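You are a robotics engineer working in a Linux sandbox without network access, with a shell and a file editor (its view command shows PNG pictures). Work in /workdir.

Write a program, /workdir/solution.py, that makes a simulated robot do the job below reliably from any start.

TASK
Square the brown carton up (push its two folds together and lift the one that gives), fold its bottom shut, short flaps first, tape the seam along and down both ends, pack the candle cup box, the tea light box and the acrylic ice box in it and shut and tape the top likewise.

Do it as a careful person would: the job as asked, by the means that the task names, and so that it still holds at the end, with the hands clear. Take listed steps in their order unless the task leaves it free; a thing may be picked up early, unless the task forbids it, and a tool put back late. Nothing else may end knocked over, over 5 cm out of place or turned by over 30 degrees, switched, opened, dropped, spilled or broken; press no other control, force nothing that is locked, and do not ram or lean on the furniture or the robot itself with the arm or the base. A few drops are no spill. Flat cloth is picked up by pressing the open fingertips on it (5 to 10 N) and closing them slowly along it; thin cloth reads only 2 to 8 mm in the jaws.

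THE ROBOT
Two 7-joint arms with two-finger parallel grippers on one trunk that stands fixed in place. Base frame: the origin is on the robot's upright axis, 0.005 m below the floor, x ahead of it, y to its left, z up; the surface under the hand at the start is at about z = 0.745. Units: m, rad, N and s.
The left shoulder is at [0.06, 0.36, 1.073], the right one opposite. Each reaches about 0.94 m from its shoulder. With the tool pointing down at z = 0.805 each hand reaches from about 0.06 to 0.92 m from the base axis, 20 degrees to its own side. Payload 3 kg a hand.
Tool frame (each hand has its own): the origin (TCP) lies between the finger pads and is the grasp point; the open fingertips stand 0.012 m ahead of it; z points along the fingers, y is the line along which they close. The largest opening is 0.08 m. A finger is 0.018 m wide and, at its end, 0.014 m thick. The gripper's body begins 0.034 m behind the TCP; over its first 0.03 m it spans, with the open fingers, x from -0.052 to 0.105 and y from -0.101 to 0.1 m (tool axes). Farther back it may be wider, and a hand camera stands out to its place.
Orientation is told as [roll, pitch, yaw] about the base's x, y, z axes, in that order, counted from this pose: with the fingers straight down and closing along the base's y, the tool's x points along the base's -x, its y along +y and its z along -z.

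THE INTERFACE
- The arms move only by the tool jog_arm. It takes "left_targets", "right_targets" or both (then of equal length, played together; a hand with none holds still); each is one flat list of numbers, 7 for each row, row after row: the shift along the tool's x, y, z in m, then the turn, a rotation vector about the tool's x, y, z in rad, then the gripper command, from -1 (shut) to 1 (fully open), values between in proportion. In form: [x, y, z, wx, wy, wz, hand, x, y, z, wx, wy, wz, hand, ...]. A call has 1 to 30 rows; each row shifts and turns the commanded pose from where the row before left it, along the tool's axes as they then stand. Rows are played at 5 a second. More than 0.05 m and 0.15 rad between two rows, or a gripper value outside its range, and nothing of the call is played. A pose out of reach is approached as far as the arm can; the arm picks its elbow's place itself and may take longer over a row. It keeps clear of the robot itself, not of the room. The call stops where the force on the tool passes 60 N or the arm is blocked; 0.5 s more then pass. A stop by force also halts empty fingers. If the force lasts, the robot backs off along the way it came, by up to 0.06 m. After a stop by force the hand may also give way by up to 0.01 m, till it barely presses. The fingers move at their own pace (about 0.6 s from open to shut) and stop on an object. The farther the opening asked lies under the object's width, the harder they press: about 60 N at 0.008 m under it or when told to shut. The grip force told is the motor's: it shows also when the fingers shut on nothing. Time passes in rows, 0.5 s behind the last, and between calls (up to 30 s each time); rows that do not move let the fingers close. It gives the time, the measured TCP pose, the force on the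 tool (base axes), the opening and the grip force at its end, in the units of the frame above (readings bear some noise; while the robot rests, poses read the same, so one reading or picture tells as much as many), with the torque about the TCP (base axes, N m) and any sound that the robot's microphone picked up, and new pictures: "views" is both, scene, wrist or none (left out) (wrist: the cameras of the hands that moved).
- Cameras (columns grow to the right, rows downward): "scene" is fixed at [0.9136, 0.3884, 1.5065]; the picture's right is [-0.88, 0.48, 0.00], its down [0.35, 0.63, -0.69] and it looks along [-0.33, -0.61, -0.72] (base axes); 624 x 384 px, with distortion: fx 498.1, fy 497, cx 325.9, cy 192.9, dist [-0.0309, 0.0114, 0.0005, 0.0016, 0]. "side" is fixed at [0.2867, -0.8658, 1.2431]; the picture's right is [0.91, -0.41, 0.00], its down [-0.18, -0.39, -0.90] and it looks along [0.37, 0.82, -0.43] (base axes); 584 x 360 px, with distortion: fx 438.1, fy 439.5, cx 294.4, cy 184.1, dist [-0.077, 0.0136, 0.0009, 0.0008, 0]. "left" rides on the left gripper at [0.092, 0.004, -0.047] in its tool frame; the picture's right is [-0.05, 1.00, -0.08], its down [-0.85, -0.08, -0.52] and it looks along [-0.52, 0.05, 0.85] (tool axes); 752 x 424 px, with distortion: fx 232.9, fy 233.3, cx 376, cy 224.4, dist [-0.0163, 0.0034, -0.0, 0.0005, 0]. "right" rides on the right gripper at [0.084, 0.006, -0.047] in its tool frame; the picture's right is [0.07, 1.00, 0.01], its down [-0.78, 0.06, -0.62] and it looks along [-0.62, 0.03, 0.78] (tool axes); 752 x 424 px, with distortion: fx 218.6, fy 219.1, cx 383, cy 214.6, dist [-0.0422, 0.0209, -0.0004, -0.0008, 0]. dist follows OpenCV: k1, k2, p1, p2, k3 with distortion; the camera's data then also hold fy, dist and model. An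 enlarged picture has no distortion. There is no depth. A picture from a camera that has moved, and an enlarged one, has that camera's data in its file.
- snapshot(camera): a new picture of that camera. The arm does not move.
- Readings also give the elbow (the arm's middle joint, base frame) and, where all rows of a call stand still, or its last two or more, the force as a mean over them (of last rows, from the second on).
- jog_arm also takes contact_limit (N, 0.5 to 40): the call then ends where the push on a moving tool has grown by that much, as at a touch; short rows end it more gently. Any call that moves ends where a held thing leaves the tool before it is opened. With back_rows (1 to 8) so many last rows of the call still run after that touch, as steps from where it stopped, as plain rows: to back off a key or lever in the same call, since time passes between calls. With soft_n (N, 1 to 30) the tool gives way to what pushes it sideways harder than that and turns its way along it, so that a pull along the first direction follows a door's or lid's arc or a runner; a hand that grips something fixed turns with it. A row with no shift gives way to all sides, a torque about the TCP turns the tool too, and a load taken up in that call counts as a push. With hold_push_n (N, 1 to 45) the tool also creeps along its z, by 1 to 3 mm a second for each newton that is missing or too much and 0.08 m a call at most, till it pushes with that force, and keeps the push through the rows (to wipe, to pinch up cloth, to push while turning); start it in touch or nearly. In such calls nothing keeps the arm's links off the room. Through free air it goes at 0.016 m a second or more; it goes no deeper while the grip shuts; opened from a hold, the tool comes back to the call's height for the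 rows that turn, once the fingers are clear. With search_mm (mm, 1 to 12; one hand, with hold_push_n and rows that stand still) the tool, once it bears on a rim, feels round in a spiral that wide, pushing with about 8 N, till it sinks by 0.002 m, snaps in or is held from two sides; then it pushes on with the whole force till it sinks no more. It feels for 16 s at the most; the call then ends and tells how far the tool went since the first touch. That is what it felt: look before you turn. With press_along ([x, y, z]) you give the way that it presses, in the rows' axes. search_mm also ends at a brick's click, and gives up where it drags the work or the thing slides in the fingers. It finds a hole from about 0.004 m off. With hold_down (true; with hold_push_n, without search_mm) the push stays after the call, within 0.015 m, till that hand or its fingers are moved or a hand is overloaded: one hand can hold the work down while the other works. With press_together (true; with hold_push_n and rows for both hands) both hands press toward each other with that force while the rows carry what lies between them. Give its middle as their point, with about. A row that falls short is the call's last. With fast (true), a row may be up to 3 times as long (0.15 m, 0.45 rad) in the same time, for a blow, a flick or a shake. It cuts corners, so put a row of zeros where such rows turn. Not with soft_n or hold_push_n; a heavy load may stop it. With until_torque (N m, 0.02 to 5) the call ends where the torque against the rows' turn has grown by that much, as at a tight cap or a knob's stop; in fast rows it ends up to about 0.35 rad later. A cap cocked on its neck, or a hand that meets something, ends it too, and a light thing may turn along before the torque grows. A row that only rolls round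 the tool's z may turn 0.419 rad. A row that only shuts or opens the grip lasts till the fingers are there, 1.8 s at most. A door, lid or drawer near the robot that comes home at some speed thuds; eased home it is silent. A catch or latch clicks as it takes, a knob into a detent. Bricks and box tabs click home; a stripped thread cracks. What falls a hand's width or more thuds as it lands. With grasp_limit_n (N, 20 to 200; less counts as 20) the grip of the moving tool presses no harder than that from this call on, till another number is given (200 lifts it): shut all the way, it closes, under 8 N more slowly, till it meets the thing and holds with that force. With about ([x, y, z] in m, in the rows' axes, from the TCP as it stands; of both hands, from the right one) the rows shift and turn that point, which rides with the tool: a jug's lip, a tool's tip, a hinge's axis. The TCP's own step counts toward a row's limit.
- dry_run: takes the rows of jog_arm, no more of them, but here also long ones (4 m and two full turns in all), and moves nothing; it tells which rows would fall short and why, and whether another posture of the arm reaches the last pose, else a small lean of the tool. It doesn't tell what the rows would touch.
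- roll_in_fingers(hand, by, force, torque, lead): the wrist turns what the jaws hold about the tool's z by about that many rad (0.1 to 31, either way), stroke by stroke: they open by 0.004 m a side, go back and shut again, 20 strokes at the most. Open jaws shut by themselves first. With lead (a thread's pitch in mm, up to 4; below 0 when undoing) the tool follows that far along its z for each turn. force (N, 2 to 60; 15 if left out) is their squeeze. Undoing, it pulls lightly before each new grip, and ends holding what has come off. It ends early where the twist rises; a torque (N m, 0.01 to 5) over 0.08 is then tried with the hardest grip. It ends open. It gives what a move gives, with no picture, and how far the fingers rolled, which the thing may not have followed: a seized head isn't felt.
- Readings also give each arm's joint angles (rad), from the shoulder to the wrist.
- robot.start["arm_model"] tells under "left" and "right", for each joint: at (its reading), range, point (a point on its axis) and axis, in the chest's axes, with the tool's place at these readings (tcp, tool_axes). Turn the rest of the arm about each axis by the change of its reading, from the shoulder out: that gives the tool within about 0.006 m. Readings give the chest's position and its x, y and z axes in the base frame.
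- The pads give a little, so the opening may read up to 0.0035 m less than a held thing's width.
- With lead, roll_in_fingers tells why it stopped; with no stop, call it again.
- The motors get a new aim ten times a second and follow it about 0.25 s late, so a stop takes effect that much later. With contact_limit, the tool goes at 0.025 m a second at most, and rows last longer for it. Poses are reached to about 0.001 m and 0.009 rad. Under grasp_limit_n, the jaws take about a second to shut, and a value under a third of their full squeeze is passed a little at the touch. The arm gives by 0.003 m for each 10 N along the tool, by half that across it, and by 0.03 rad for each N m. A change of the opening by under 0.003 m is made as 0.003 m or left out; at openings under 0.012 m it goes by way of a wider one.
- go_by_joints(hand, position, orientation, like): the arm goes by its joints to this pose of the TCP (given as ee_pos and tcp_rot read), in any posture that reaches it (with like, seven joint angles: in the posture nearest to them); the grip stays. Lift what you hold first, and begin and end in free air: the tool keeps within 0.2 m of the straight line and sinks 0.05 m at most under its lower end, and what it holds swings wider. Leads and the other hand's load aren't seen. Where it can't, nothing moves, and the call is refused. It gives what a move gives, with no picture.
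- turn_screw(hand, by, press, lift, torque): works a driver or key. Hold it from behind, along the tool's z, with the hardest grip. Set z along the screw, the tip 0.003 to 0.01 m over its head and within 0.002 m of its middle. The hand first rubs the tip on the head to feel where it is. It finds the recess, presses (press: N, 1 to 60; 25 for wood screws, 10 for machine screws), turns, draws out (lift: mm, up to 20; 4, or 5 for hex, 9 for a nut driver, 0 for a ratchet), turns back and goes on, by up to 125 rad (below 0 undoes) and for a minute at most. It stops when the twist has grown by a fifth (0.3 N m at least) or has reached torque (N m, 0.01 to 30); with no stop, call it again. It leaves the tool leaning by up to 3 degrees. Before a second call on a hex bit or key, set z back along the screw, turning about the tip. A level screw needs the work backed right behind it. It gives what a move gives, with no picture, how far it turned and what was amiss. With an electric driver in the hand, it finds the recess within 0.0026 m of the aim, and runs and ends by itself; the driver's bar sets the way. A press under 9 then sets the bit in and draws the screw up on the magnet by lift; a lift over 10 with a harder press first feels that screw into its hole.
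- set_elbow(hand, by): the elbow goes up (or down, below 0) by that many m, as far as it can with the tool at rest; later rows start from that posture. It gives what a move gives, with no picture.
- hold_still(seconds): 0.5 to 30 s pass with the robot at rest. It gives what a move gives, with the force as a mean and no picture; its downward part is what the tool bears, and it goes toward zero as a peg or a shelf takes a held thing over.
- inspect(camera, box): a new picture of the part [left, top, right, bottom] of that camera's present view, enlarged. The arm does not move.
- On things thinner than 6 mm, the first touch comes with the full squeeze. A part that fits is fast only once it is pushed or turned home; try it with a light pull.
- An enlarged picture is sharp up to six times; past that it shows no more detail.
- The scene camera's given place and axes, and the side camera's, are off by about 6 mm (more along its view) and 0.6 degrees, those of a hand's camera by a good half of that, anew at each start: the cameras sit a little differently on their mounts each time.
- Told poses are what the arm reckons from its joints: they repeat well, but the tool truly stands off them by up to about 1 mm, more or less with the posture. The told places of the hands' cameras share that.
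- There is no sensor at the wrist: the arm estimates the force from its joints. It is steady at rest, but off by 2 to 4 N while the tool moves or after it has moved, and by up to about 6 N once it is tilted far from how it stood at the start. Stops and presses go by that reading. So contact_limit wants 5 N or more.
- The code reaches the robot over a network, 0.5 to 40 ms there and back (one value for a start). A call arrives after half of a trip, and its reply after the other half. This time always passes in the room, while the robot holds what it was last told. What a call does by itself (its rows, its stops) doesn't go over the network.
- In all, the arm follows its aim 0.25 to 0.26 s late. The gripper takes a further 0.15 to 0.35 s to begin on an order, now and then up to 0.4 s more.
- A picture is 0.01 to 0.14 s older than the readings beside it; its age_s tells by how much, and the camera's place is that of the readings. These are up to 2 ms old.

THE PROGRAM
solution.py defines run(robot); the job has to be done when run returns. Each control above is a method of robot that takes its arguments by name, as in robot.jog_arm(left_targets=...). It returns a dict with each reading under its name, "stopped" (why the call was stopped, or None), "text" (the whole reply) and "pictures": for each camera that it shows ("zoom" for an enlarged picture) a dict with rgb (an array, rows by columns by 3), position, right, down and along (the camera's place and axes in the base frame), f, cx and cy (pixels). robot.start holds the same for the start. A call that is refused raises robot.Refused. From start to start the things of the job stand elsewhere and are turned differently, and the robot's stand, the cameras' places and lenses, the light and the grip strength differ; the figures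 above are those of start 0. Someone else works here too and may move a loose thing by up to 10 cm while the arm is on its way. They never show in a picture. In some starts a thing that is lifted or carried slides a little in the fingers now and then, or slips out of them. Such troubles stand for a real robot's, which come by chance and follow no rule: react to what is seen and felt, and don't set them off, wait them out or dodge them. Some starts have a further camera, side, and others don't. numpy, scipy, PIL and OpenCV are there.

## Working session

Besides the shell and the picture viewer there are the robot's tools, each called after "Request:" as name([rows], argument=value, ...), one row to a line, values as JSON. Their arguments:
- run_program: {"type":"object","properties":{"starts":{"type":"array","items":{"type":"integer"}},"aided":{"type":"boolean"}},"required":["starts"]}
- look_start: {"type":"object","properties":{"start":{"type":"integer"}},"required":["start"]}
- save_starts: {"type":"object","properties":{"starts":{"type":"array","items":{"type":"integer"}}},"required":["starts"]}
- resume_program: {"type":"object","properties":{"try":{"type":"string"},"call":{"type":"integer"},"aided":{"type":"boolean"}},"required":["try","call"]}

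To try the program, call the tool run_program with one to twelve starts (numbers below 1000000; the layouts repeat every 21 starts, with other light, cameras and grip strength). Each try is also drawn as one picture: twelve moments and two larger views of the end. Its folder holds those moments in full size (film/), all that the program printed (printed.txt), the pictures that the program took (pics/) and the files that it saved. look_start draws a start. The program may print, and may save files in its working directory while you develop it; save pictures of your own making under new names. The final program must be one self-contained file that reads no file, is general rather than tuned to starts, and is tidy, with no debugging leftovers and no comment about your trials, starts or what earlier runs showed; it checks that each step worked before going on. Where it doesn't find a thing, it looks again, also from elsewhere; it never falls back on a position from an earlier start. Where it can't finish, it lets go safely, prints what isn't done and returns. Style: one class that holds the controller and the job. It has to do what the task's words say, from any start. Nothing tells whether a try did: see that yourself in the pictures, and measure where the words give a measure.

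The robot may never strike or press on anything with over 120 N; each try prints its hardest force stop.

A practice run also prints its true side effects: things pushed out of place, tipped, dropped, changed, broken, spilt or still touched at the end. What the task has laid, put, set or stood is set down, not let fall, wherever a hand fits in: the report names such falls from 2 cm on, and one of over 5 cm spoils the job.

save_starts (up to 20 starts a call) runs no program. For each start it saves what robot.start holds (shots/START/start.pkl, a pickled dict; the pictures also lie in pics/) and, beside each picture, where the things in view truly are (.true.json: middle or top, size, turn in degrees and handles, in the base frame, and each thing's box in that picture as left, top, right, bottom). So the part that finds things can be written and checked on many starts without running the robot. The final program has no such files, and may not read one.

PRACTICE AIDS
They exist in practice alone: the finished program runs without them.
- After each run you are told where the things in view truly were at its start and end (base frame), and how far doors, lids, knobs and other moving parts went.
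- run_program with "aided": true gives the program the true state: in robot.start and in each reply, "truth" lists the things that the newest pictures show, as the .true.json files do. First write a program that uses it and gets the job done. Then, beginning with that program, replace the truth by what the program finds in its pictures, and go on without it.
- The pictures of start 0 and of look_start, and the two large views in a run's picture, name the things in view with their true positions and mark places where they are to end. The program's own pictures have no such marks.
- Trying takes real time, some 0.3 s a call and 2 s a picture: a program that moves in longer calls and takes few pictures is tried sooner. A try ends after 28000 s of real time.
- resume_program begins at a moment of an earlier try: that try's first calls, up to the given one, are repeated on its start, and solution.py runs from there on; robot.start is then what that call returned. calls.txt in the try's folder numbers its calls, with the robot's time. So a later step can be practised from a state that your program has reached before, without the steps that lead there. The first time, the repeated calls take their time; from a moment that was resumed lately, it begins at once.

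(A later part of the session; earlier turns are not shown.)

```bash
cd /workdir && grep -n "make_room_to_stand\|fetch_gun" src/*.py && cat src/j_job.py
```

```text
src/e_handle.py:147:    def fetch_gun(self):
src/j_job.py:39:            ("squaring the carton up", [(self.open_up,), (self.make_room_to_stand,), (self.stand_up,), (self.shear,)]),
    # ------------------------------------------------------------------ the job

    def recover(self):
        """Lets go, sets down what is held and brings the hands clear."""
        self.aim, self.holding_down = {hand: self.pose(hand) for hand in HANDS}, False
        load = self.load
        if load and not self.has_load():
            load.item.middle, self.load = np.r_[self.aim[load.hand][0][:2], load.item.middle[2]], None
        free = [hand for hand in HANDS if not self.load or hand != load.hand]
        self.settle(free, OPEN)
        with suppress(RuntimeError):
            self.withdraw(free, 0.03)
        self.home(*free)
        if self.load:
            self.home(load.hand)
            self.set_down(changed(load.item))
            self.home(load.hand)

    def insist(self, step, *arguments):
        """Takes a step; where that fails, lets go, looks again and takes it anew."""
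        for tries_left in (2, 1, 0):
            try:
                if self.work and tries_left < 2:
                    self.find(self.carton) if self.carton.lying else self.find_carton()
                    if self.squared and step != self.pack:
                        self.restore_carton()
                return step(*arguments)
            except (RuntimeError, self.robot.Refused) as trouble:
                print("Trouble:", trouble)
                self.log("trouble")
                self.recover()
                if not tries_left:
                    raise

    def parts(self):
        long_flaps = [(self.trap_short_flaps,), (self.swivel, True), (self.fold_last_flap,)]
        return [
            ("finding the things and making room", [(self.survey,), (self.make_room_to_open,)]),
            ("squaring the carton up", [(self.open_up,), (self.make_room_to_stand,), (self.stand_up,), (self.shear,)]),
            ("folding the bottom shut", [(self.fold_short_flaps, 130), *long_flaps]),
            ("taping the bottom", [(self.make_room_to_tape,), (self.tape,)]),
            ("turning the carton over", [(self.turn_over,), (self.splay, True), (self.swivel, False), (self.splay, False)]),
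            *(("packing the " + name, [(self.pack, name), (self.find_carton,)]) for name in PACKING),
            ("folding the top shut", [(self.restore_carton,), (self.fold_short_flaps, 105), *long_flaps]),
            ("taping the top", [(self.tape,)]),
            ("putting the tape gun back", [(self.put_gun_back,), (self.home, *HANDS)]),
        ]

    def run(self):
        parts = self.parts()
        try:
            while parts:
                for step in parts[0][1]:
                    self.insist(*step)
                parts.pop(0)
            print("The carton is packed, shut and taped.")
        except (RuntimeError, self.robot.Refused) as trouble:
            print("Stopped (%s). Not done: %s, and all that follows it." % (trouble, parts[0][0]))
```

```bash
cd /workdir && cat dev/mk.sh dev/retry.py dev/full.py src/x_aid.py dev/smoke.py; wc src/*.py
```

```text
#!/bin/bash
# usage: mk.sh test.py [run call]
cd /workdir; cat src/[a-w]_*.py src/x_aid.py "$1" > solution.py
if [ -n "$2" ]; then python3 -c "
import sys,zlib,base64,glob
f=glob.glob('runs/$2/**/state_$3.pkl',recursive=True)[0]
print('BASE=$3;STATE=%r'%base64.b64encode(zlib.compress(open(f,'rb').read())))" >> solution.py; else echo "BASE=0;STATE=None" >> solution.py; fi
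python3 -m py_compile solution.py

def run(robot):
    guarded(begin(robot, True))

def run(robot):
    guarded(begin(robot))
import pickle, os, sys, traceback, zlib, base64
np.set_printoptions(precision=4, suppress=True, linewidth=200)


class Counter:
    def __init__(s, robot, base):
        s.robot, s.n, s.start, s.Refused, s.truth = robot, base, robot.start, robot.Refused, {}
        s.take(robot.start)
    def take(s, o):
        t = o.get('truth') or []
        t = {x['name']: x for x in (t.get('things', []) if isinstance(t, dict) else t)}
        if o.get('pictures') or 'last' not in s.__dict__: s.last = t; s.truth.update(t)
        return o
    def __getattr__(s, k):
        def call(**kw):
            o = s.take(getattr(s.robot, k)(**kw))
            s.n += 1
            if k == 'jog_arm':
                odd = [l[:160] for l in o['text'].split('\n') if not l.startswith(('time', 'left_', 'right_', 'chest', 'left joints allow', 'right joints allow', 'stops so far'))]
                odd = [l[:28] if 'as much as was asked' in l else l for l in odd if 'icture' not in l]
                if odd: say('  [%d]' % s.n, odd, *[np.round(o[h + '_joint angles'], 1) for h in HANDS if 'reach' in o['text'] and h + ' hand out' in o['text']])
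            return o
        return call


def panel_centres(th, fl):
    w = np.array([np.cos(th), 0, np.sin(th)]); S, T, N = np.eye(3); m = np.array([np.sin(th), 0, -np.cos(th)])
    o = N * 0.00175; W = {'front': (o, N, 0.0503), 'back': (o + w * WIDTH, -N, 0.0503), 'left': (o - S * LENGTH / 2 + w * WIDTH / 2, m, 0.046), 'right': (o + S * LENGTH / 2 + w * WIDTH / 2, -m, 0.046)}
    out = {}
    for k, (c, i, h) in W.items():
        out['brown carton' if k == 'front' else 'brown carton %s wall' % k] = c - i * 0.00175
        for e, sg in (('top', 1), ('bottom', -1)):
            n = 'brown carton %s %s flap' % (k, e); a = np.radians(fl.get(n, 0))
            out[n] = c + T * sg * (h + 0.0342 * np.cos(a)) + i * (0.0342 * np.sin(a) - 0.00175)
    return out


class Aided(CartonJob):
    snaps = True
    def true_state(s, cams=('scene', 'side')):
        r = s.robot
        if cams: r.truth = {k: v for k, v in r.truth.items() if 'carton' not in k}
        for c in cams:
            try: r.snapshot(camera=c)
            except r.Refused: pass
        t = r.truth if cams else r.last; fl = {k: v['now'] for k, v in t.items() if 'flap' in k}
        th = [t[k]['now'] for k in ('brown carton left wall', 'brown carton right wall') if k in t] + [180 - t[k]['now'] for k in ('brown carton back wall',) if k in t]
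        th = np.radians((th + [88.88])[0]); M = panel_centres(th, fl); K = [k for k in M if k in t]
        if len(K) < 3: return None
        A = np.array([M[k] for k in K]); B = np.array([t[k]['centre'] for k in K])
        R = Rotation.align_vectors(B - B.mean(0), A - A.mean(0))[0].as_matrix(); o = B.mean(0) - R @ A.mean(0)
        mid = o + R @ (np.array([np.cos(th), 0, np.sin(th)]) * WIDTH / 2 + [0, 0, 0.00175])
        return SimpleNamespace(middle=mid, R=R, origin=o + R[:, 2] * 0.00175, angle=np.degrees(th), flaps=fl, yaw=bearing(R[:, 0]))
    def told(s, c):
        return '' if c is None else 'th %.1f %s mid %s yaw %.1f T %s' % (c.angle, ' '.join('%s%s=%.0f' % (k.split()[2][0], k.split()[3][0], v) for k, v in sorted(c.flaps.items(), key=lambda a: a[0].split()[3] + a[0]) if abs(v) > 2), np.round(c.middle, 3), c.yaw, np.round(c.R[:, 1], 2))
    def off(s, i):
        if i.name == 'carton':
            c = s.true_state(())
            if c is None: return 'at %s %.1f ang %.1f' % (np.round(i.middle, 3), i.yaw, i.angle)
            return 'off %s yaw %.1f ang %.1f' % (np.round((i.middle - (c.origin if i.lying else c.middle)) * 1000), wrap(i.yaw - c.yaw, 180), i.angle)
        t = s.robot.last.get('red tape gun' if i.name == 'tape gun' else i.name)
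        if not t: return 'at %s %.1f' % (np.round(i.middle, 3), i.yaw)
        m = np.array(t['centre']) - (i.name == 'tape gun') * (heading(t['yaw']) * 0.037 + heading(t['yaw'] + 90) * 0.0168)
        return 'off %s yaw %.1f' % (np.round((i.middle - m) * 1000), wrap(bearing(axes_of(i)[:, 0]) - t['yaw'], 180))
    def log(s, tag, *a):
        if tag == 'approach': txt = '%s %s | there %s | gain %.2f support %.2f' % (a[0].name, s.off(a[0]), s.off(a[1]), a[3], a[4])
        elif tag == 'found': txt = '%s %s support %.2f' % (a[0].name, s.off(a[0]), a[1])
        elif tag == 'load': txt = '%s %s pitch %.1f shift %s support %.2f gap %.4f %.0f N' % (a[0].name, s.off(a[0]), a[0].pitch, np.round(1000 * (s.pose(s.load.hand)[1].T @ (a[0].middle - s.pose(s.load.hand)[0]) - s.load.offset), 1), a[1], s.gap(s.load.hand), s.reading[s.load.hand + '_finger_force'])
        elif tag == 'carton': txt = '%s folds %s || %s' % (s.off(s.carton), np.round(s.carton.folds), s.told(s.true_state(())))
        elif tag == 'work': txt = '%s %s %s' % (s.work.place, s.work.yaws, np.round(a, 2))
        elif tag == 'roll': txt = '%s %s R%s L%s' % (np.round(s.roller, 4), s.roller_place(), s.force('right'), s.force('left'))
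        else: txt = '%s L%s R%s | %s' % (' '.join(str(np.round(x, 4)) for x in a), s.force('left'), s.force('right'), s.told(s.true_state()) if s.snaps else '')
        say('%d %s: %s' % (s.robot.n, tag, txt))
    def look(s, hands=HANDS):
        views = CartonJob.look(s, hands)
        pics = [{**v.picture, 'hand': h, 'rgb': cv2.imencode('.png', v.picture['rgb'])[1]} for v, h in zip(views, hands)]
        if s.work: pickle.dump(dict(pics=pics, truth=s.robot.last, state=s.state()), open('look_%d.pkl' % s.robot.n, 'wb'))
        return views
    def state(s):
        return {k: v for k, v in s.__dict__.items() if k not in ('robot', 'reading', 'skip', 'until')}
    done, skip, until = 0, 0, 99
    def insist(s, step, *a):
        if s.skip: s.skip -= 1; return
        if s.done >= s.until: raise RuntimeError('until')
        CartonJob.insist(s, step, *a); s.done += 1
        pickle.dump(s.state(), open('state_%d.pkl' % s.robot.n, 'wb'))
        say('== %d step %d %s t=%.0f' % (s.robot.n, s.done, step.__name__, s.reading['time']))
    def recover(s):
        say('TROUBLE ' + ' < '.join('%s:%d' % (f.name, f.lineno) for f in traceback.extract_tb(sys.exc_info()[2])[:0:-1]), sys.exc_info()[1])
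        if not s.robot.retry: raise RuntimeError('no retry')
        CartonJob.recover(s)


def say(*a):
    with open('log.txt', 'a') as f: print(*a, file=f)


def begin(robot, retry=False):
    j = Aided(Counter(robot, BASE)); j.robot.retry = retry; j.snaps = bool(robot.start.get('truth')) or BASE > 0
    if STATE: j.__dict__.update(pickle.loads(zlib.decompress(base64.b64decode(STATE)))); j.skip = j.done
    return j
def zoom(s, cam, P, rad):
    pic = s.robot.snapshot(camera=cam)['pictures'][cam]; d = P - pic['position']; z = d @ pic['along']
    u, v, r = pic['cx'] + pic['f'] * (d @ pic['right']) / z, pic['cy'] + pic['f'] * (d @ pic['down']) / z, rad / z * pic['f']
    H, W = pic['rgb'].shape[:2]
    s.robot.inspect(camera=cam, box=[int(max(0, u - r * W / H)), int(max(0, v - r)), int(min(W, u + r * W / H)), int(min(H, v + r))])
_print = print
def print(*a, **k):
    if not (a and isinstance(a[0], str) and a[0] == 'Trouble:'): _print(*a, **k)
def guarded(job):
    try: job.run()
    except Exception as e: say('CRASH', traceback.format_exc()); print('CRASH', repr(e))
"""Runs solution.py against a kinematic stub (no physics, vision stubbed, checks off) to catch plain coding errors."""
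import os, sys, pickle, glob
os.chdir('/workdir'); G = {'__name__': '__main__'}
S = pickle.load(open('data/scenes.pkl', 'rb'))[int((sys.argv + [4])[1])]; start = pickle.load(open(glob.glob('shots/*/start.pkl')[0], 'rb'))
exec(compile(open('solution.py').read(), 'solution.py', 'exec'))
os.makedirs('tmp/smoke', exist_ok=True); os.chdir('tmp/smoke'); os.system('rm -f *')
class Stub:
    class Refused(Exception): pass
    def __init__(s): s.start = {k: v for k, v in start.items() if k != 'truth'}; s.o = dict(s.start, stopped=None, text='snap'); s.n = 0
    def jog_arm(s, **k):
        s.o = o = dict(s.o); s.n += 1
        for h in HANDS:
            rows = np.reshape(k.get(h + '_targets', []), (-1, 7)); assert len(rows) <= 30
            p, R = np.array(o[h + '_ee_pos']), Rotation.from_euler('xyz', o[h + '_tcp_rot']).as_matrix() @ DOWN
            for r in rows:
                assert length(r[:3]) <= 0.05 and length(r[3:6]) <= 0.15 and abs(r[6]) <= 1, r
                p, R = p + R @ r[:3], R @ Rotation.from_rotvec(r[3:6]).as_matrix()
            o[h + '_ee_pos'], o[h + '_tcp_rot'] = p, Rotation.from_matrix(R @ DOWN).as_euler('xyz')
        return o
    def __getattr__(s, k): return lambda **kw: s.o
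def require(c, t): pass
_locate = locate
def locate(views, item, *a, **k):
    if item.name == 'leaflet': vars(item).update(vars(S[1][5]))
    return 0.9
def fit(*a, **k): return 0.9
def line_support(*a): return 0.1
def table_edges(*a): return list(S[2])
def seen_fold(v, c, i): return c.folds[i]
def make_out(s, views):
    s.table = S[0]; s.boxes = [laid(b, s.table)[0] for b in S[1][:3]]; s.carton, s.gun = S[1][3:5]; return []
CartonJob.make_out = make_out; _tt = CartonJob.touch_table
CartonJob.touch_table = lambda s, t: (_tt(s, t), S[0])[1]
CartonJob.feel = lambda s, place, normal: (s.roll(place), 0.0)[1]
CartonJob.look = lambda s, hands=HANDS: (s.settle(hands), [])[1]
r = Stub(); run(r); print(r.n, 'calls'); os.system('grep -A30 "CRASH\\|TROUBLE" log.txt 2>/dev/null | tail -12 | cut -c1-200')
  205  1219  8186 src/a_head.py
  345  2283 17635 src/a_image.py
  212  1529 10525 src/a_poses.py
  123   712  6452 src/b_motion.py
  117   823  6858 src/c_look.py
  141  1210 10452 src/d_plan.py
  166   898  8856 src/e_handle.py
   73   391  4168 src/f_open.py
  159   869  8843 src/g_flaps.py
  121   672  6325 src/h_tape.py
   60   247  2890 src/j_job.py
  112  1032  7226 src/x_aid.py
 1834 11885 98416 total
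```

```bash
cd /workdir && sed -i 's/self.make_room_to_stand/self.fetch_gun/' src/j_job.py && dev/mk.sh dev/retry.py && OMP_NUM_THREADS=1 python3 dev/smoke.py 7; cat src/a_head.py src/a_poses.py src/b_motion.py
```

```text
The carton is packed, shut and taped.
467 calls
"""Erects a flat carton, tapes its bottom, packs three boxes into it and tapes its top."""
from contextlib import suppress
from itertools import islice, product
from types import SimpleNamespace

import cv2
import numpy as np
from scipy.optimize import minimize
from scipy.spatial.transform import Rotation

X, Y, UP = np.eye(3)
DOWN = np.diag([-1.0, 1.0, -1.0])
HANDS = ("left", "right")
SIDE = {"left": 1.0, "right": -1.0}
OTHER = {"left": "right", "right": "left"}
OPEN, SHUT = 1.0, -1.0
ARM, TABLE = 0.715, 0.743
REST = [0.0, -0.3, 0.0, 2.4, 0.0, 1.0, 0.0]
# Where the left hand looks round from: x, y, z, turn inward and tilt. The right hand mirrors it.
SURVEY = ((0.48, 0.2, 1.16, 0, -12), (0.72, 0.25, 1.1, 0, 0), (0.6, 0.17, 1.13, 85, -8), (0.6, 0.14, 1.13, 165, -15))

# The carton, in metres: wall lengths, hinge heights over its middle, flaps.
LENGTH, WIDTH, BOARD = 0.19, 0.135, 0.0035
LONG_HINGE, SHORT_HINGE, FLAP = 0.0503, 0.046, 0.0675
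TO_FLAP_TIPS, TO_SHUT_FACE = 0.119, 0.0538
FLAT = 2.0
# Opening it: the angle between its walls, how far the hands press past the folds, and the lean of each hand.
OPENING = ((FLAT, -0.02, 10, 20), (FLAT, 0, 10, 20), (FLAT, 0.018, 10, 20), (6, 0.018, 10, 20), (15, 0.012, 10, 20),
           (30, 0.007, 10, 20), (45, 0.005, 12, 25), (60, 0.001, 25, 30), (72, 0.001, 31, 30), (83, 0.001, 31, 30))
# Pushing a flap: its fold, how far from its hinge it is touched, and the hand's lean.
# The pads meet the flap squarely as long as they can: slanted, they slip, and the light carton slides away.
PUSHING = ((-62, 0.05, 62), (-25, 0.044, 84), (0, 0.044, 84), (15, 0.043, 74), (30, 0.043, 62), (45, 0.0385, 57),
           (60, 0.03, 57), (90, 0.027, 57), (105, 0.024, 57), (130, 0.021, 55))
# The roller's outermost places: along the seam, over the carton's middle, and the slope of the gun.
TAPE_CORNERS = ((0.14, 0.1, 10), (0.14, 0.007, 10), (-0.085, 0.062, -45), (-0.12, 0.064, -65), (-0.11, 0.005, -65))

BOXES = {
    "candle cup box": (0.115, 0.052, 0.042),
    "tea light box": (0.12, 0.042, 0.038),
    "acrylic ice box": (0.075, 0.05, 0.04),
}
# Where each goes, along the carton from its middle and over the table, and the roll and the pitch of the hand that
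# sets it there: rolled, the hand dips deeper into the opening.
PACKING = {
    "candle cup box": (0.0365, 0.042, 15, 12),
    "tea light box": (-0.0365, 0.043, -15, 12),
    "acrylic ice box": (0.025, 0.0705, 0, 0),
}
# The leans along a box with which a hand may grip it.
PITCHES = (0, -22, 22)

# Colours, as Lab's a and b over its lightness.
TINTS = {"candle cup box": (0.0, 0.0), "tea light box": (-0.26, -0.14), "acrylic ice box": (0.33, -0.39),
         "tape gun": (0.68, 0.47), "leaflet": (0.0, 0.05)}
CELL = 0.003
SETTING, SQUEEZE, ROLLING_FORCE, HANDLE = 7, 0.005, 5, 0.022

# Points over a hand's body, camera and neck in the tool frame, and over the end of a forearm from the wrist's joint.
HAND = np.array([*product((-0.045, 0.03), (-0.101, -0.05, 0, 0.05, 0.101), (-0.034, -0.07, -0.11)),
                 *product((0.074, 0.111), (-0.022, 0.022), (-0.05, -0.086)),
                 *((*rim, z) for rim in ((0.06, 0), (0, 0.06), (-0.06, 0), (0, -0.06)) for z in (-0.16, -0.2, -0.24, -0.29))])
FOREARM = np.array([*product((0.04, -0.05, -0.14), (-0.045, 0.04, 0.125), (-0.04, 0.04))])
# The edges of a fingertip in the tool frame; three places on the tape gun, from where it is gripped.
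FINGERTIP = np.array([[0.0065, 0, 0.012], [-0.0065, 0, 0.012], [0.009, 0, 0.0095], [-0.009, 0, 0.0095]])
ROLL_TOP = np.array([0.074, 0.0275, 0.0245])
ROLLER = np.array([0.1807, -0.0327, 0.0])
SIDE_PLATE = np.array([0.14, -0.01, -0.029])


def require(condition, complaint):
    if not condition:
        raise RuntimeError(complaint)


def first(entry):
    return entry[0]


# ---------------------------------------------------------------------- geometry

def length(v):
    return np.linalg.norm(v, axis=-1)


def unit(v):
    return v / length(v)[..., None]


def cos(degrees):
    return np.cos(np.radians(degrees))


def sin(degrees):
    return np.sin(np.radians(degrees))


def wrap(degrees, period=360):
    return (degrees + period / 2) % period - period / 2


def heading(degrees):
    return np.array([cos(degrees), sin(degrees), 0.0])


def bearing(v):
    return np.degrees(np.arctan2(v @ Y, v @ X))


def turn(axis, degrees):
    return Rotation.from_rotvec(np.radians(degrees) * np.asarray(axis, float)).as_matrix()


def frame(z, x):
    """The axes whose z is given and whose x lies nearest to the given one."""
    z = unit(z)
    x = unit(x - z * (x @ z))
    return np.column_stack([x, np.cross(z, x), z])


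def slant(out, degrees):
    """The upright, leant toward `out`."""
    return UP * cos(degrees) + out * sin(degrees)


def lean(out, degrees):
    """A tool that points down, its wrist and its camera leant toward `out`."""
    return frame(-slant(out, degrees), slant(out, degrees + 90))


def touching(point, normal, axes):
    """The tool position at which the fingertips touch a plane at `point`."""
    tip = axes[:, 2] * 0.012
    return point - tip + normal * (tip @ normal - min(FINGERTIP @ axes.T @ normal))


def jaws(opening):
    return float(np.clip(opening / 0.04 - 1, -1, 1))


def back_from(pose, distance):
    return (pose[0] - pose[1][:, 2] * distance, *pose[1:])


def raised(pose, height):
    return (pose[0] + UP * height, *pose[1:])


# ---------------------------------------------------------------------- the arms

def shoulder(hand):
    return np.array([0.06, 0.36 * SIDE[hand], 1.073])


def wrist(hand, position, axes):
    """Where the wrist's joint stands from the shoulder."""
    flange = position - axes[:, 2] * 0.21 - shoulder(hand)
    return flange - 0.088 * unit(flange - axes[:, 2] * (flange @ axes[:, 2:]))


def middle_roll(hand, position):
    return bearing(position - shoulder(hand)) - 45 * SIDE[hand]


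def roll_of(hand, position, axes):
    """By how many degrees the tool is rolled from the middle of the wrist's range."""
    return wrap(bearing(np.cross(axes[:, 1], UP) - axes[:, 0]) - middle_roll(hand, position))


def swing_and_roll(hand, position, axes, before):
    """Splits an orientation into a tilt and a roll that stays in the wrist's range, or close to the roll before."""
    normal = np.cross(-UP, axes[:, 2])
    tilt = normal / max(np.linalg.norm(normal), 1e-9) * np.arccos(np.clip(-axes[2, 2], -1, 1))
    roll = np.radians(middle_roll(hand, position) + roll_of(hand, position, axes))
    step = wrap(roll - before, 2 * np.pi)
    return np.r_[tilt, before + step if abs(step) < 0.4 else roll]


def forearm(joint):
    """The direction of the forearm that brings the wrist's joint to its place."""
    reach = length(joint)[..., None]
    slope = np.arcsin(joint[..., 2:] / reach) - np.arccos(np.minimum((reach + 0.0476 / reach) / 0.786, 1)) - 0.21
    return unit(joint * [1, 1, 0]) * np.cos(slope) + UP * np.sin(slope)


def strain(hand, position, axes):
    """How near a pose comes to the other hand's home or to an end of the reach, the wrist's bend or its roll. 1 is the end."""
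    joint = wrist(hand, position, axes)
    reach, sideways = length(joint) / ARM, unit(np.cross(UP, joint))
    bend = np.cross(forearm(joint), sideways) @ axes[:, 2] - (sideways @ axes[:, 2]) ** 2
    roll = abs(roll_of(hand, position, axes)) / (190 + 32 * axes[2, 2])
    across = 0.73 - SIDE[hand] * (position - axes[:, 2] * 0.1) @ Y
    return np.max([across, reach, 1.24 - reach, 0.78 + 0.4 * bend, 0.7 + 0.3 * roll], axis=0)


def arm_points(hand, position, axes, grip=OPEN):
    """Points over the outside of a hand and its forearm, the twelve of the fingers first."""
    fingers = [(x, side * (0.02 * (grip + 1) + y), z) for side in (-1, 1) for x in (-0.009, 0.009)
               for y, z in ((0, 0.012), (0.014, 0.012), (0.02, -0.012))]
    joint = wrist(hand, position, axes)
    ahead = forearm(joint)
    hinge = unit(np.cross(ahead, axes[:, 2]))
    strut = (shoulder(hand) + joint)[..., None, :] + FOREARM @ np.stack([ahead, hinge, np.cross(ahead, hinge)], axis=-2)
    return np.concatenate([position[..., None, :] + np.r_[fingers, HAND] @ axes.T, strut], axis=-2)


# ---------------------------------------------------------------------- poses of the hands

def opening(carton, angle, press, prop_lean, lift_lean):
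    """Both hands at the folds of the lying carton: one props the fold on the table, the other lifts the one that gives."""
    along, edge = heading(carton.yaw), FINGERTIP[3]
    prop, lifter = HANDS if along[1] < 0 else HANDS[::-1]
    low = carton.middle - along * LENGTH / 2
    high = carton.middle + along * LENGTH / 2 + slant(along, 90 - angle) * WIDTH
    prop_axes, lift_axes = lean(-along, prop_lean), lean(along, lift_lean)
    height = 0.0155 * sin(prop_lean) + 0.0025 * cos(prop_lean) + 0.0004 - BOARD
    steep = angle > 50
    inward = press / 2 + steep * (height * cos(angle) - BOARD) / sin(angle)
    return {prop: (low + UP * height + along * inward - prop_axes @ edge, prop_axes, jaws(0.04)),
            lifter: (high - unit(high - low) * press / 2 + steep * (UP * 0.003 - along * 0.002) - lift_axes @ edge, lift_axes, jaws(0.04))}


def raising(carton, away=0.0):
    """The ways, (hand, pose), to take the bottom flap of the lying carton's uppermost wall, or to stand `away` from it."""
    along, bottom = heading(carton.yaw), heading(carton.yaw - 90)
    hinge = carton.middle + slant(along, 90 - carton.angle) * WIDTH + bottom * (LONG_HINGE + away)
    return [(hand, (*on_flap(hinge - slant(bottom, 45) * 0.014, bottom, along * along[1] * SIDE[hand], 45), OPEN))
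            for hand in HANDS]


def sides(carton, long):
    """The outward direction of the long or the short wall that faces each hand."""
    out = heading(carton.yaw + 90 + (0 if long else carton.angle))
    toward = out if long else heading(carton.yaw)
    return {hand: out * np.copysign(SIDE[hand], (out @ toward) * toward[1] * SIDE[hand]) for hand in HANDS}


def hinge_of(carton, out):
    """The middle of the upper hinge of the wall that faces `out`."""
    along, across = heading(carton.yaw), heading(carton.yaw + carton.angle)
    if abs(out @ along) < 0.1:
        return carton.middle + across * np.sign(out @ across) * WIDTH / 2 + UP * LONG_HINGE
    return carton.middle + along * np.sign(out @ along) * LENGTH / 2 + UP * SHORT_HINGE


def held_flaps(carton, long):
    """For each hand its flap: the hinge, the outward direction and the side of the hand's camera."""
    return {hand: (hinge_of(carton, out), out, np.cross(UP, out) * SIDE[hand]) for hand, out in sides(carton, long).items()}


def on_flap(hinge, out, camera, splay, tilt=None):
    """A hand that holds a flap which is splayed outward by so many degrees."""
    return hinge + slant(out, splay) * 0.05, frame(-slant(out, splay if tilt is None else tilt), camera)


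def bending(flaps, splay, lift):
    return {hand: raised(on_flap(*flap, splay), lift) for hand, flap in flaps.items()}


def flap_index(carton, out):
    return int(np.argmax([heading(carton.yaw + side + wall) @ out for side in (-90, 90) for wall in (carton.angle, 180)]))


def near_flap(carton):
    """The outward direction of the open flap that faces the robot, or else the left."""
    outs = [out for long in (False, True) for out in sides(carton, long).values()]
    return min(outs, key=lambda out: out @ [1, -0.5, 0] + (carton.folds[flap_index(carton, out)] > 20))


def far_side(carton):
    """The outward direction of the long wall that faces away from the robot."""
    return heading(wrap(carton.yaw + 90, 180))


def swivelling(carton, goal, by):
    """The carton's near flap at steps along a turn and a slide to a goal."""
    out, flaps = near_flap(carton), []
    for step in between(carton, changed(carton, middle=goal, yaw=carton.yaw + by)):
        turned = turn(UP, step.yaw - carton.yaw) @ out
        flaps.append((hinge_of(step, turned), turned, np.cross(turned, UP)))
    return flaps


def on_face(carton, out, fold, radius, axes):
    """A hand whose fingertips touch the outside of a flap that is folded inward by so many degrees."""
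    normal = slant(out, 90 - fold)
    return touching(hinge_of(carton, out) + slant(out, -fold) * radius + normal * BOARD, normal, axes), axes, jaws(0.07)


def pushing(carton, outs, fold, away=0.0):
    """Hands that push their flaps in from the side, or stand `away` from them."""
    folds, radii, leans = np.transpose(PUSHING)
    return {hand: back_from(on_face(carton, out, fold, np.interp(fold, folds, radii), lean(out, np.interp(fold, folds, leans))), away)
            for hand, out in outs.items()}


def pressing(carton, out, camera):
    """The poses through which a hand presses a half folded long flap home from above."""
    return [on_face(carton, out, fold, 0.046, frame(-slant(out, 18), camera)) for fold in (35, 58, 70, 84, 100)]


def trapping(carton, fold, height):
    """The left hand on the side edge of the far long flap; the right one's open fingertips so high over both short flaps."""
    out, side = far_side(carton), np.cross(UP, far_side(carton))
    flap = slant(out, -fold)
    return {"left": (hinge_of(carton, out) + flap * 0.053 + side * (LENGTH / 2 - 0.013), frame(-side - flap * 0.15, -flap)),
            "right": (carton.middle - out * 0.03 + UP * (SHORT_HINGE + BOARD + 0.012 + height), frame(-UP, -out), OPEN)}


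def clasping(carton, lift, turned, squeeze):
    """Both hands with their fingertips on the long walls of the carton, which is lifted and turned end over end."""
    outs, poses = sides(carton, True), {}
    for hand, out in outs.items():
        axes = turn(outs["left"], turned) @ lean(out, 77 + 26 * turned / 180)
        spot = carton.middle + UP * (lift - 0.009) + out * (WIDTH / 2 + BOARD - squeeze)
        poses[hand] = touching(spot, out, axes), axes, OPEN
    return poses


def shifting(carton):
    """The hands that take a standing carton along: one at an open flap if there is one, or else both at its walls."""
    if min(carton.folds) < 20:
        return {"left": on_flap(*swivelling(carton, carton.middle, 0)[0], 20)}
    return clasping(carton, 0.02, 180, -0.03)


def seam(carton):
    """The direction of the seam, away from the robot."""
    return heading(wrap(carton.yaw, 180))


def rolling(carton, along, up, slope):
    """The tape gun with its roller at a place of the carton's section along the seam."""
    ahead = seam(carton)
    axes = frame(np.cross(ahead, UP), -slant(ahead, slope))
    return changed(thing("tape gun", carton.middle + ahead * along + UP * up - axes @ ROLLER), frame=axes)


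def grips(item, pitches):
    """The ways, (hand, pose), to grip the tape gun by its handle or a box across its width."""
    along = heading(item.yaw)
    if item.name == "tape gun":
        return [("right", (item.middle + UP * 0.001, frame(-UP, -along), jaws(0.055)))]
    _, width, height = item.size
    poses = [(item.middle + UP * (height / 2 - 0.015) + slant(way, pitch) * 0.012, frame(-slant(way, pitch), -way),
              jaws(width + 0.016)) for way in (along, -along) for pitch in pitches]
    return [(hand, pose) for pose in poses for hand in HANDS]


def presses(item):
    """The ways, (hand, pose), to set fingertips on a thing's top. On the tape gun it is the edge of one pad."""
    if item.name == "tape gun":
        roll = item.middle + axes_of(item) @ ROLL_TOP
        out = unit((roll - shoulder("right")) * [1, 1, 0])
        tools = [frame(-slant(out, -tilt), np.cross(out, UP)) for tilt in (28, 33, 38)]
        return [("right", (roll - out * 0.041 - axes @ [0, -0.025, 0.012], axes, jaws(0.05))) for axes in tools]
    if item.name == "carton":
        spot, yaws, grip = item.middle + heading(item.yaw) * LENGTH / 2 + UP * 0.008, range(0, 360, 45), OPEN
    else:
        spot, yaws, grip = item.middle + UP * item.size[2] / 2, (90, 270), jaws(item.size[0] - 0.045)
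    return [(hand, (spot + UP * 0.012, frame(-UP, heading(item.yaw + yaw)), grip)) for yaw in yaws for hand in HANDS]


def tows(item):
    """The ways, (hand, pose), to grip a thing by the end of its handle, if it has one."""
    back = -heading(item.yaw)
    return [("right", (item.middle + back * 0.095 + UP * 0.001, lean(back, tilt), jaws(0.055)))
            for tilt in (0, 12, 24) if item.name == "tape gun"]


def carried(pose, item, goal):
    """Where a hand's pose on a thing comes to when the thing is brought to a goal."""
    spin = axes_of(goal) @ axes_of(item).T
    return (goal.middle + spin @ (pose[0] - item.middle), spin @ pose[1], *pose[2:])


def room(hand, pose, blocks):
    """How much a pose has to spare, in the arm's reach and round the hand."""
    return np.minimum(ARM * (1 - strain(hand, *pose[:2])), clearance(arm_points(hand, *pose), blocks))


def toil(hand, pose, blocks):
    """Ranks poses: by their strain, unless they lack reach or room."""
    effort = max(strain(hand, *pose[:2]), 0.88)
    return effort ** 8 + 1000 * max(effort - 0.985, 0) - 200 * min(room(hand, pose, blocks), 0.005)


def most_room(ways, shifts, blocks):
    """The room that the best of the ways has, for each shift of these."""
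    return np.max([room(hand, (pose[0] + shifts, *pose[1:]), blocks) for hand, pose in ways], axis=0)


def reach_to_spare(stages, shifts):
    """How much reach the arms have to spare through all stages, for each shift of these."""
    return ARM * (1 - np.max([strain(hand, pose[0] + shifts, pose[1]) for stage in stages for hand, pose in stage.items()], axis=0))


def taken_up(stages, items):
    """Points, about a centimetre apart, over the hands at all stages and over the things."""
    points = np.concatenate([arm_points(hand, *pose) for stage in stages for hand, pose in stage.items()] + [*map(outline, items)])
    return points[np.unique(np.round(points / 0.01), axis=0, return_index=True)[1]]


def leaving_room(options, count):
    """Of the options, (effort, thing at a place), the one that is easiest together with so many more apart from it."""
    options = sorted(options, key=first)[::len(options) // 700 + 1]
    efforts, rims = np.array([effort for effort, _ in options]), np.array([outline(item) for _, item in options])
    apart = free = np.array([clearance(rims, blocks_of([item])) > 0.042 for _, item in options])
    total = 1.01 * efforts
    for _ in range(count):
        further = np.where(free, efforts, 9)
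        total, free = total + further.min(axis=1), free & apart[further.argmin(axis=1)]
    return options[total.argmin()][1]


def risk(*margins):
    """Grows steeply as any of the margins shrinks, and passes 1 before one is used up."""
    return sum(np.exp(-margin / 0.012) for margin in margins)
class CartonJob:
    """Drives the two arms through the whole job."""

    def __init__(self, robot):
        self.robot = robot
        self.reading = robot.start
        self.aim = {hand: self.pose(hand) for hand in HANDS}
        self.grip = {hand: OPEN for hand in HANDS}
        self.wound = {hand: 0.0 for hand in HANDS}
        self.mounts = {hand: SimpleNamespace(error=np.zeros(6)) for hand in HANDS}
        self.table, self.table_edges = TABLE, []
        self.carton = self.gun = self.leaflet = None
        self.boxes = []
        self.work = self.gun_home = self.load = self.roller = None
        self.holding_down = self.squared = False

    # ------------------------------------------------------------------ moving

    def pose(self, hand):
        axes = Rotation.from_euler("xyz", self.reading[hand + "_tcp_rot"]).as_matrix() @ DOWN
        return np.array(self.reading[hand + "_ee_pos"]), axes

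    def force(self, hand):
        return np.array(self.reading[hand + "_ft_force"])

    def gap(self, hand):
        return self.reading[hand + "_finger_gap"]

    def rows(self, goals, speed, spin):
        """Divides the ways through the goals, (position, axes, grip) for each hand, into rows."""
        now = {hand: (*self.aim[hand], self.grip[hand]) for hand in goals}
        rows = {hand: [] for hand in goals}
        for stage in zip(*goals.values()):
            legs, count = {}, 1
            for hand, goal in zip(goals, stage):
                start = now[hand]
                goal = tuple(goal) + (None,) * (3 - len(goal))
                end = now[hand] = tuple(a if b is None else b for a, b in zip(start, goal))
                first = swing_and_roll(hand, *start[:2], self.wound[hand])
                last = swing_and_roll(hand, *end[:2], first[3])
                self.wound[hand] = last[3]
                angle = np.linalg.norm((last - first)[:3]) + abs(last[3] - first[3])
                count = max(count, int(np.ceil(max(np.linalg.norm(end[0] - start[0]) / speed, angle / spin) / 0.2)))
                legs[hand] = start[0], end[0], first, last, end[2]
            for hand, (here, there, first, last, grip) in legs.items():
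                for share in np.arange(1, count + 1) / count:
                    angles = first + (last - first) * share
                    axes = Rotation.from_rotvec(angles[:3]) * Rotation.from_rotvec(UP * angles[3])
                    rows[hand].append((here + (there - here) * share, axes.as_matrix() @ DOWN, grip))
        return rows

    def targets(self, hand, rows):
        position, axes = self.aim[hand]
        numbers = []
        for there, to_axes, grip in rows:
            numbers += [*axes.T @ (there - position), *Rotation.from_matrix(axes.T @ to_axes).as_rotvec(), grip]
            position, axes = there, to_axes
        return [float(number) for number in numbers]

    def follow(self, goals, speed=0.22, spin=0.7, **options):
        """Moves the hands through their goals. Returns False where a touch ended the move."""
        rows = self.rows(goals, speed, spin)
        for first in range(0, len(next(iter(rows.values()))), 30):
            part = {hand: rows[hand][first:first + 30] for hand in rows}
            targets = {hand + "_targets": self.targets(hand, part[hand]) for hand in part}
            self.reading = self.robot.jog_arm(**targets, **options)
            stopped, short = self.reading["stopped"], "out of reach" in self.reading["text"]
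            for hand in part:
                self.aim[hand] = self.pose(hand) if stopped or short else part[hand][-1][:2]
                self.grip[hand] = part[hand][-1][2]
            if stopped and "contact_limit" in options:
                return False
            require(not stopped and not short, stopped or "a pose was out of reach")
        return True

    def move(self, *stages, **options):
        """Moves the hands together through stages, each a goal for every hand."""
        return self.follow({hand: [stage[hand] for stage in stages] for hand in stages[0]}, **options)

    def shift(self, hands, by, **options):
        return self.move({hand: (self.aim[hand][0] + by,) for hand in hands}, **options)

    def withdraw(self, hands, distance, speed=0.1):
        self.move({hand: back_from(self.aim[hand], distance) for hand in hands}, speed=speed)

    def settle(self, hands=HANDS, grip=None, **options):
        """Lets the hands rest, so that their forces read true, and sets their fingers."""
        self.follow({hand: [(None, None, grip)] * 3 for hand in hands}, **options)

    def wait(self, seconds):
        self.reading = self.robot.hold_still(seconds=seconds)

    def above(self, hand, position, axes):
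        """A place over all things on the table, as nearly above a pose as the arm reaches."""
        position = np.r_[position[:2], max(position[2], self.table + 0.32)]
        while np.linalg.norm(wrist(hand, position, axes)) > 0.97 * ARM:
            position = position + unit((shoulder(hand) - position) * [1, 1, 0]) * 0.005
        return position

    def travel(self, goals):
        """Goes up, over and down to goals in free air. What the hands then lack is made up in the next move."""
        ways = {hand: [(self.above(hand, *self.aim[hand]),), (self.above(hand, *goal[:2]), *goal[1:]), goal, goal]
                for hand, goal in goals.items()}
        there = all(length(goal[0] - self.aim[hand][0]) < 0.005 for hand, goal in goals.items())
        self.follow({hand: way[2 * there:] for hand, way in ways.items()})
        self.aim.update({hand: self.pose(hand) for hand in goals})

    def home(self, *hands):
        """Brings hands aside, and unwinds an arm whose shoulder has twisted on the way."""
        goals = {hand: (np.array([0.45, 0.56 * SIDE[hand] - 0.04, self.table + 0.33]), DOWN) for hand in hands}
        if any(np.linalg.norm(self.aim[hand][0] - goals[hand][0]) > 0.02 for hand in hands):
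            self.travel(goals)
        for hand in hands:
            if abs(self.reading[hand + "_joint angles"][2]) > 0.6:
                with suppress(self.robot.Refused):
                    self.reading = self.robot.go_by_joints(hand=hand, position=self.aim[hand][0].tolist(),
                                                           orientation=[0, 0, 0], like=REST)
                self.aim[hand] = self.pose(hand)

    def make_way(self, hand):
        if not self.holding_down:
            self.home(OTHER[hand])
```

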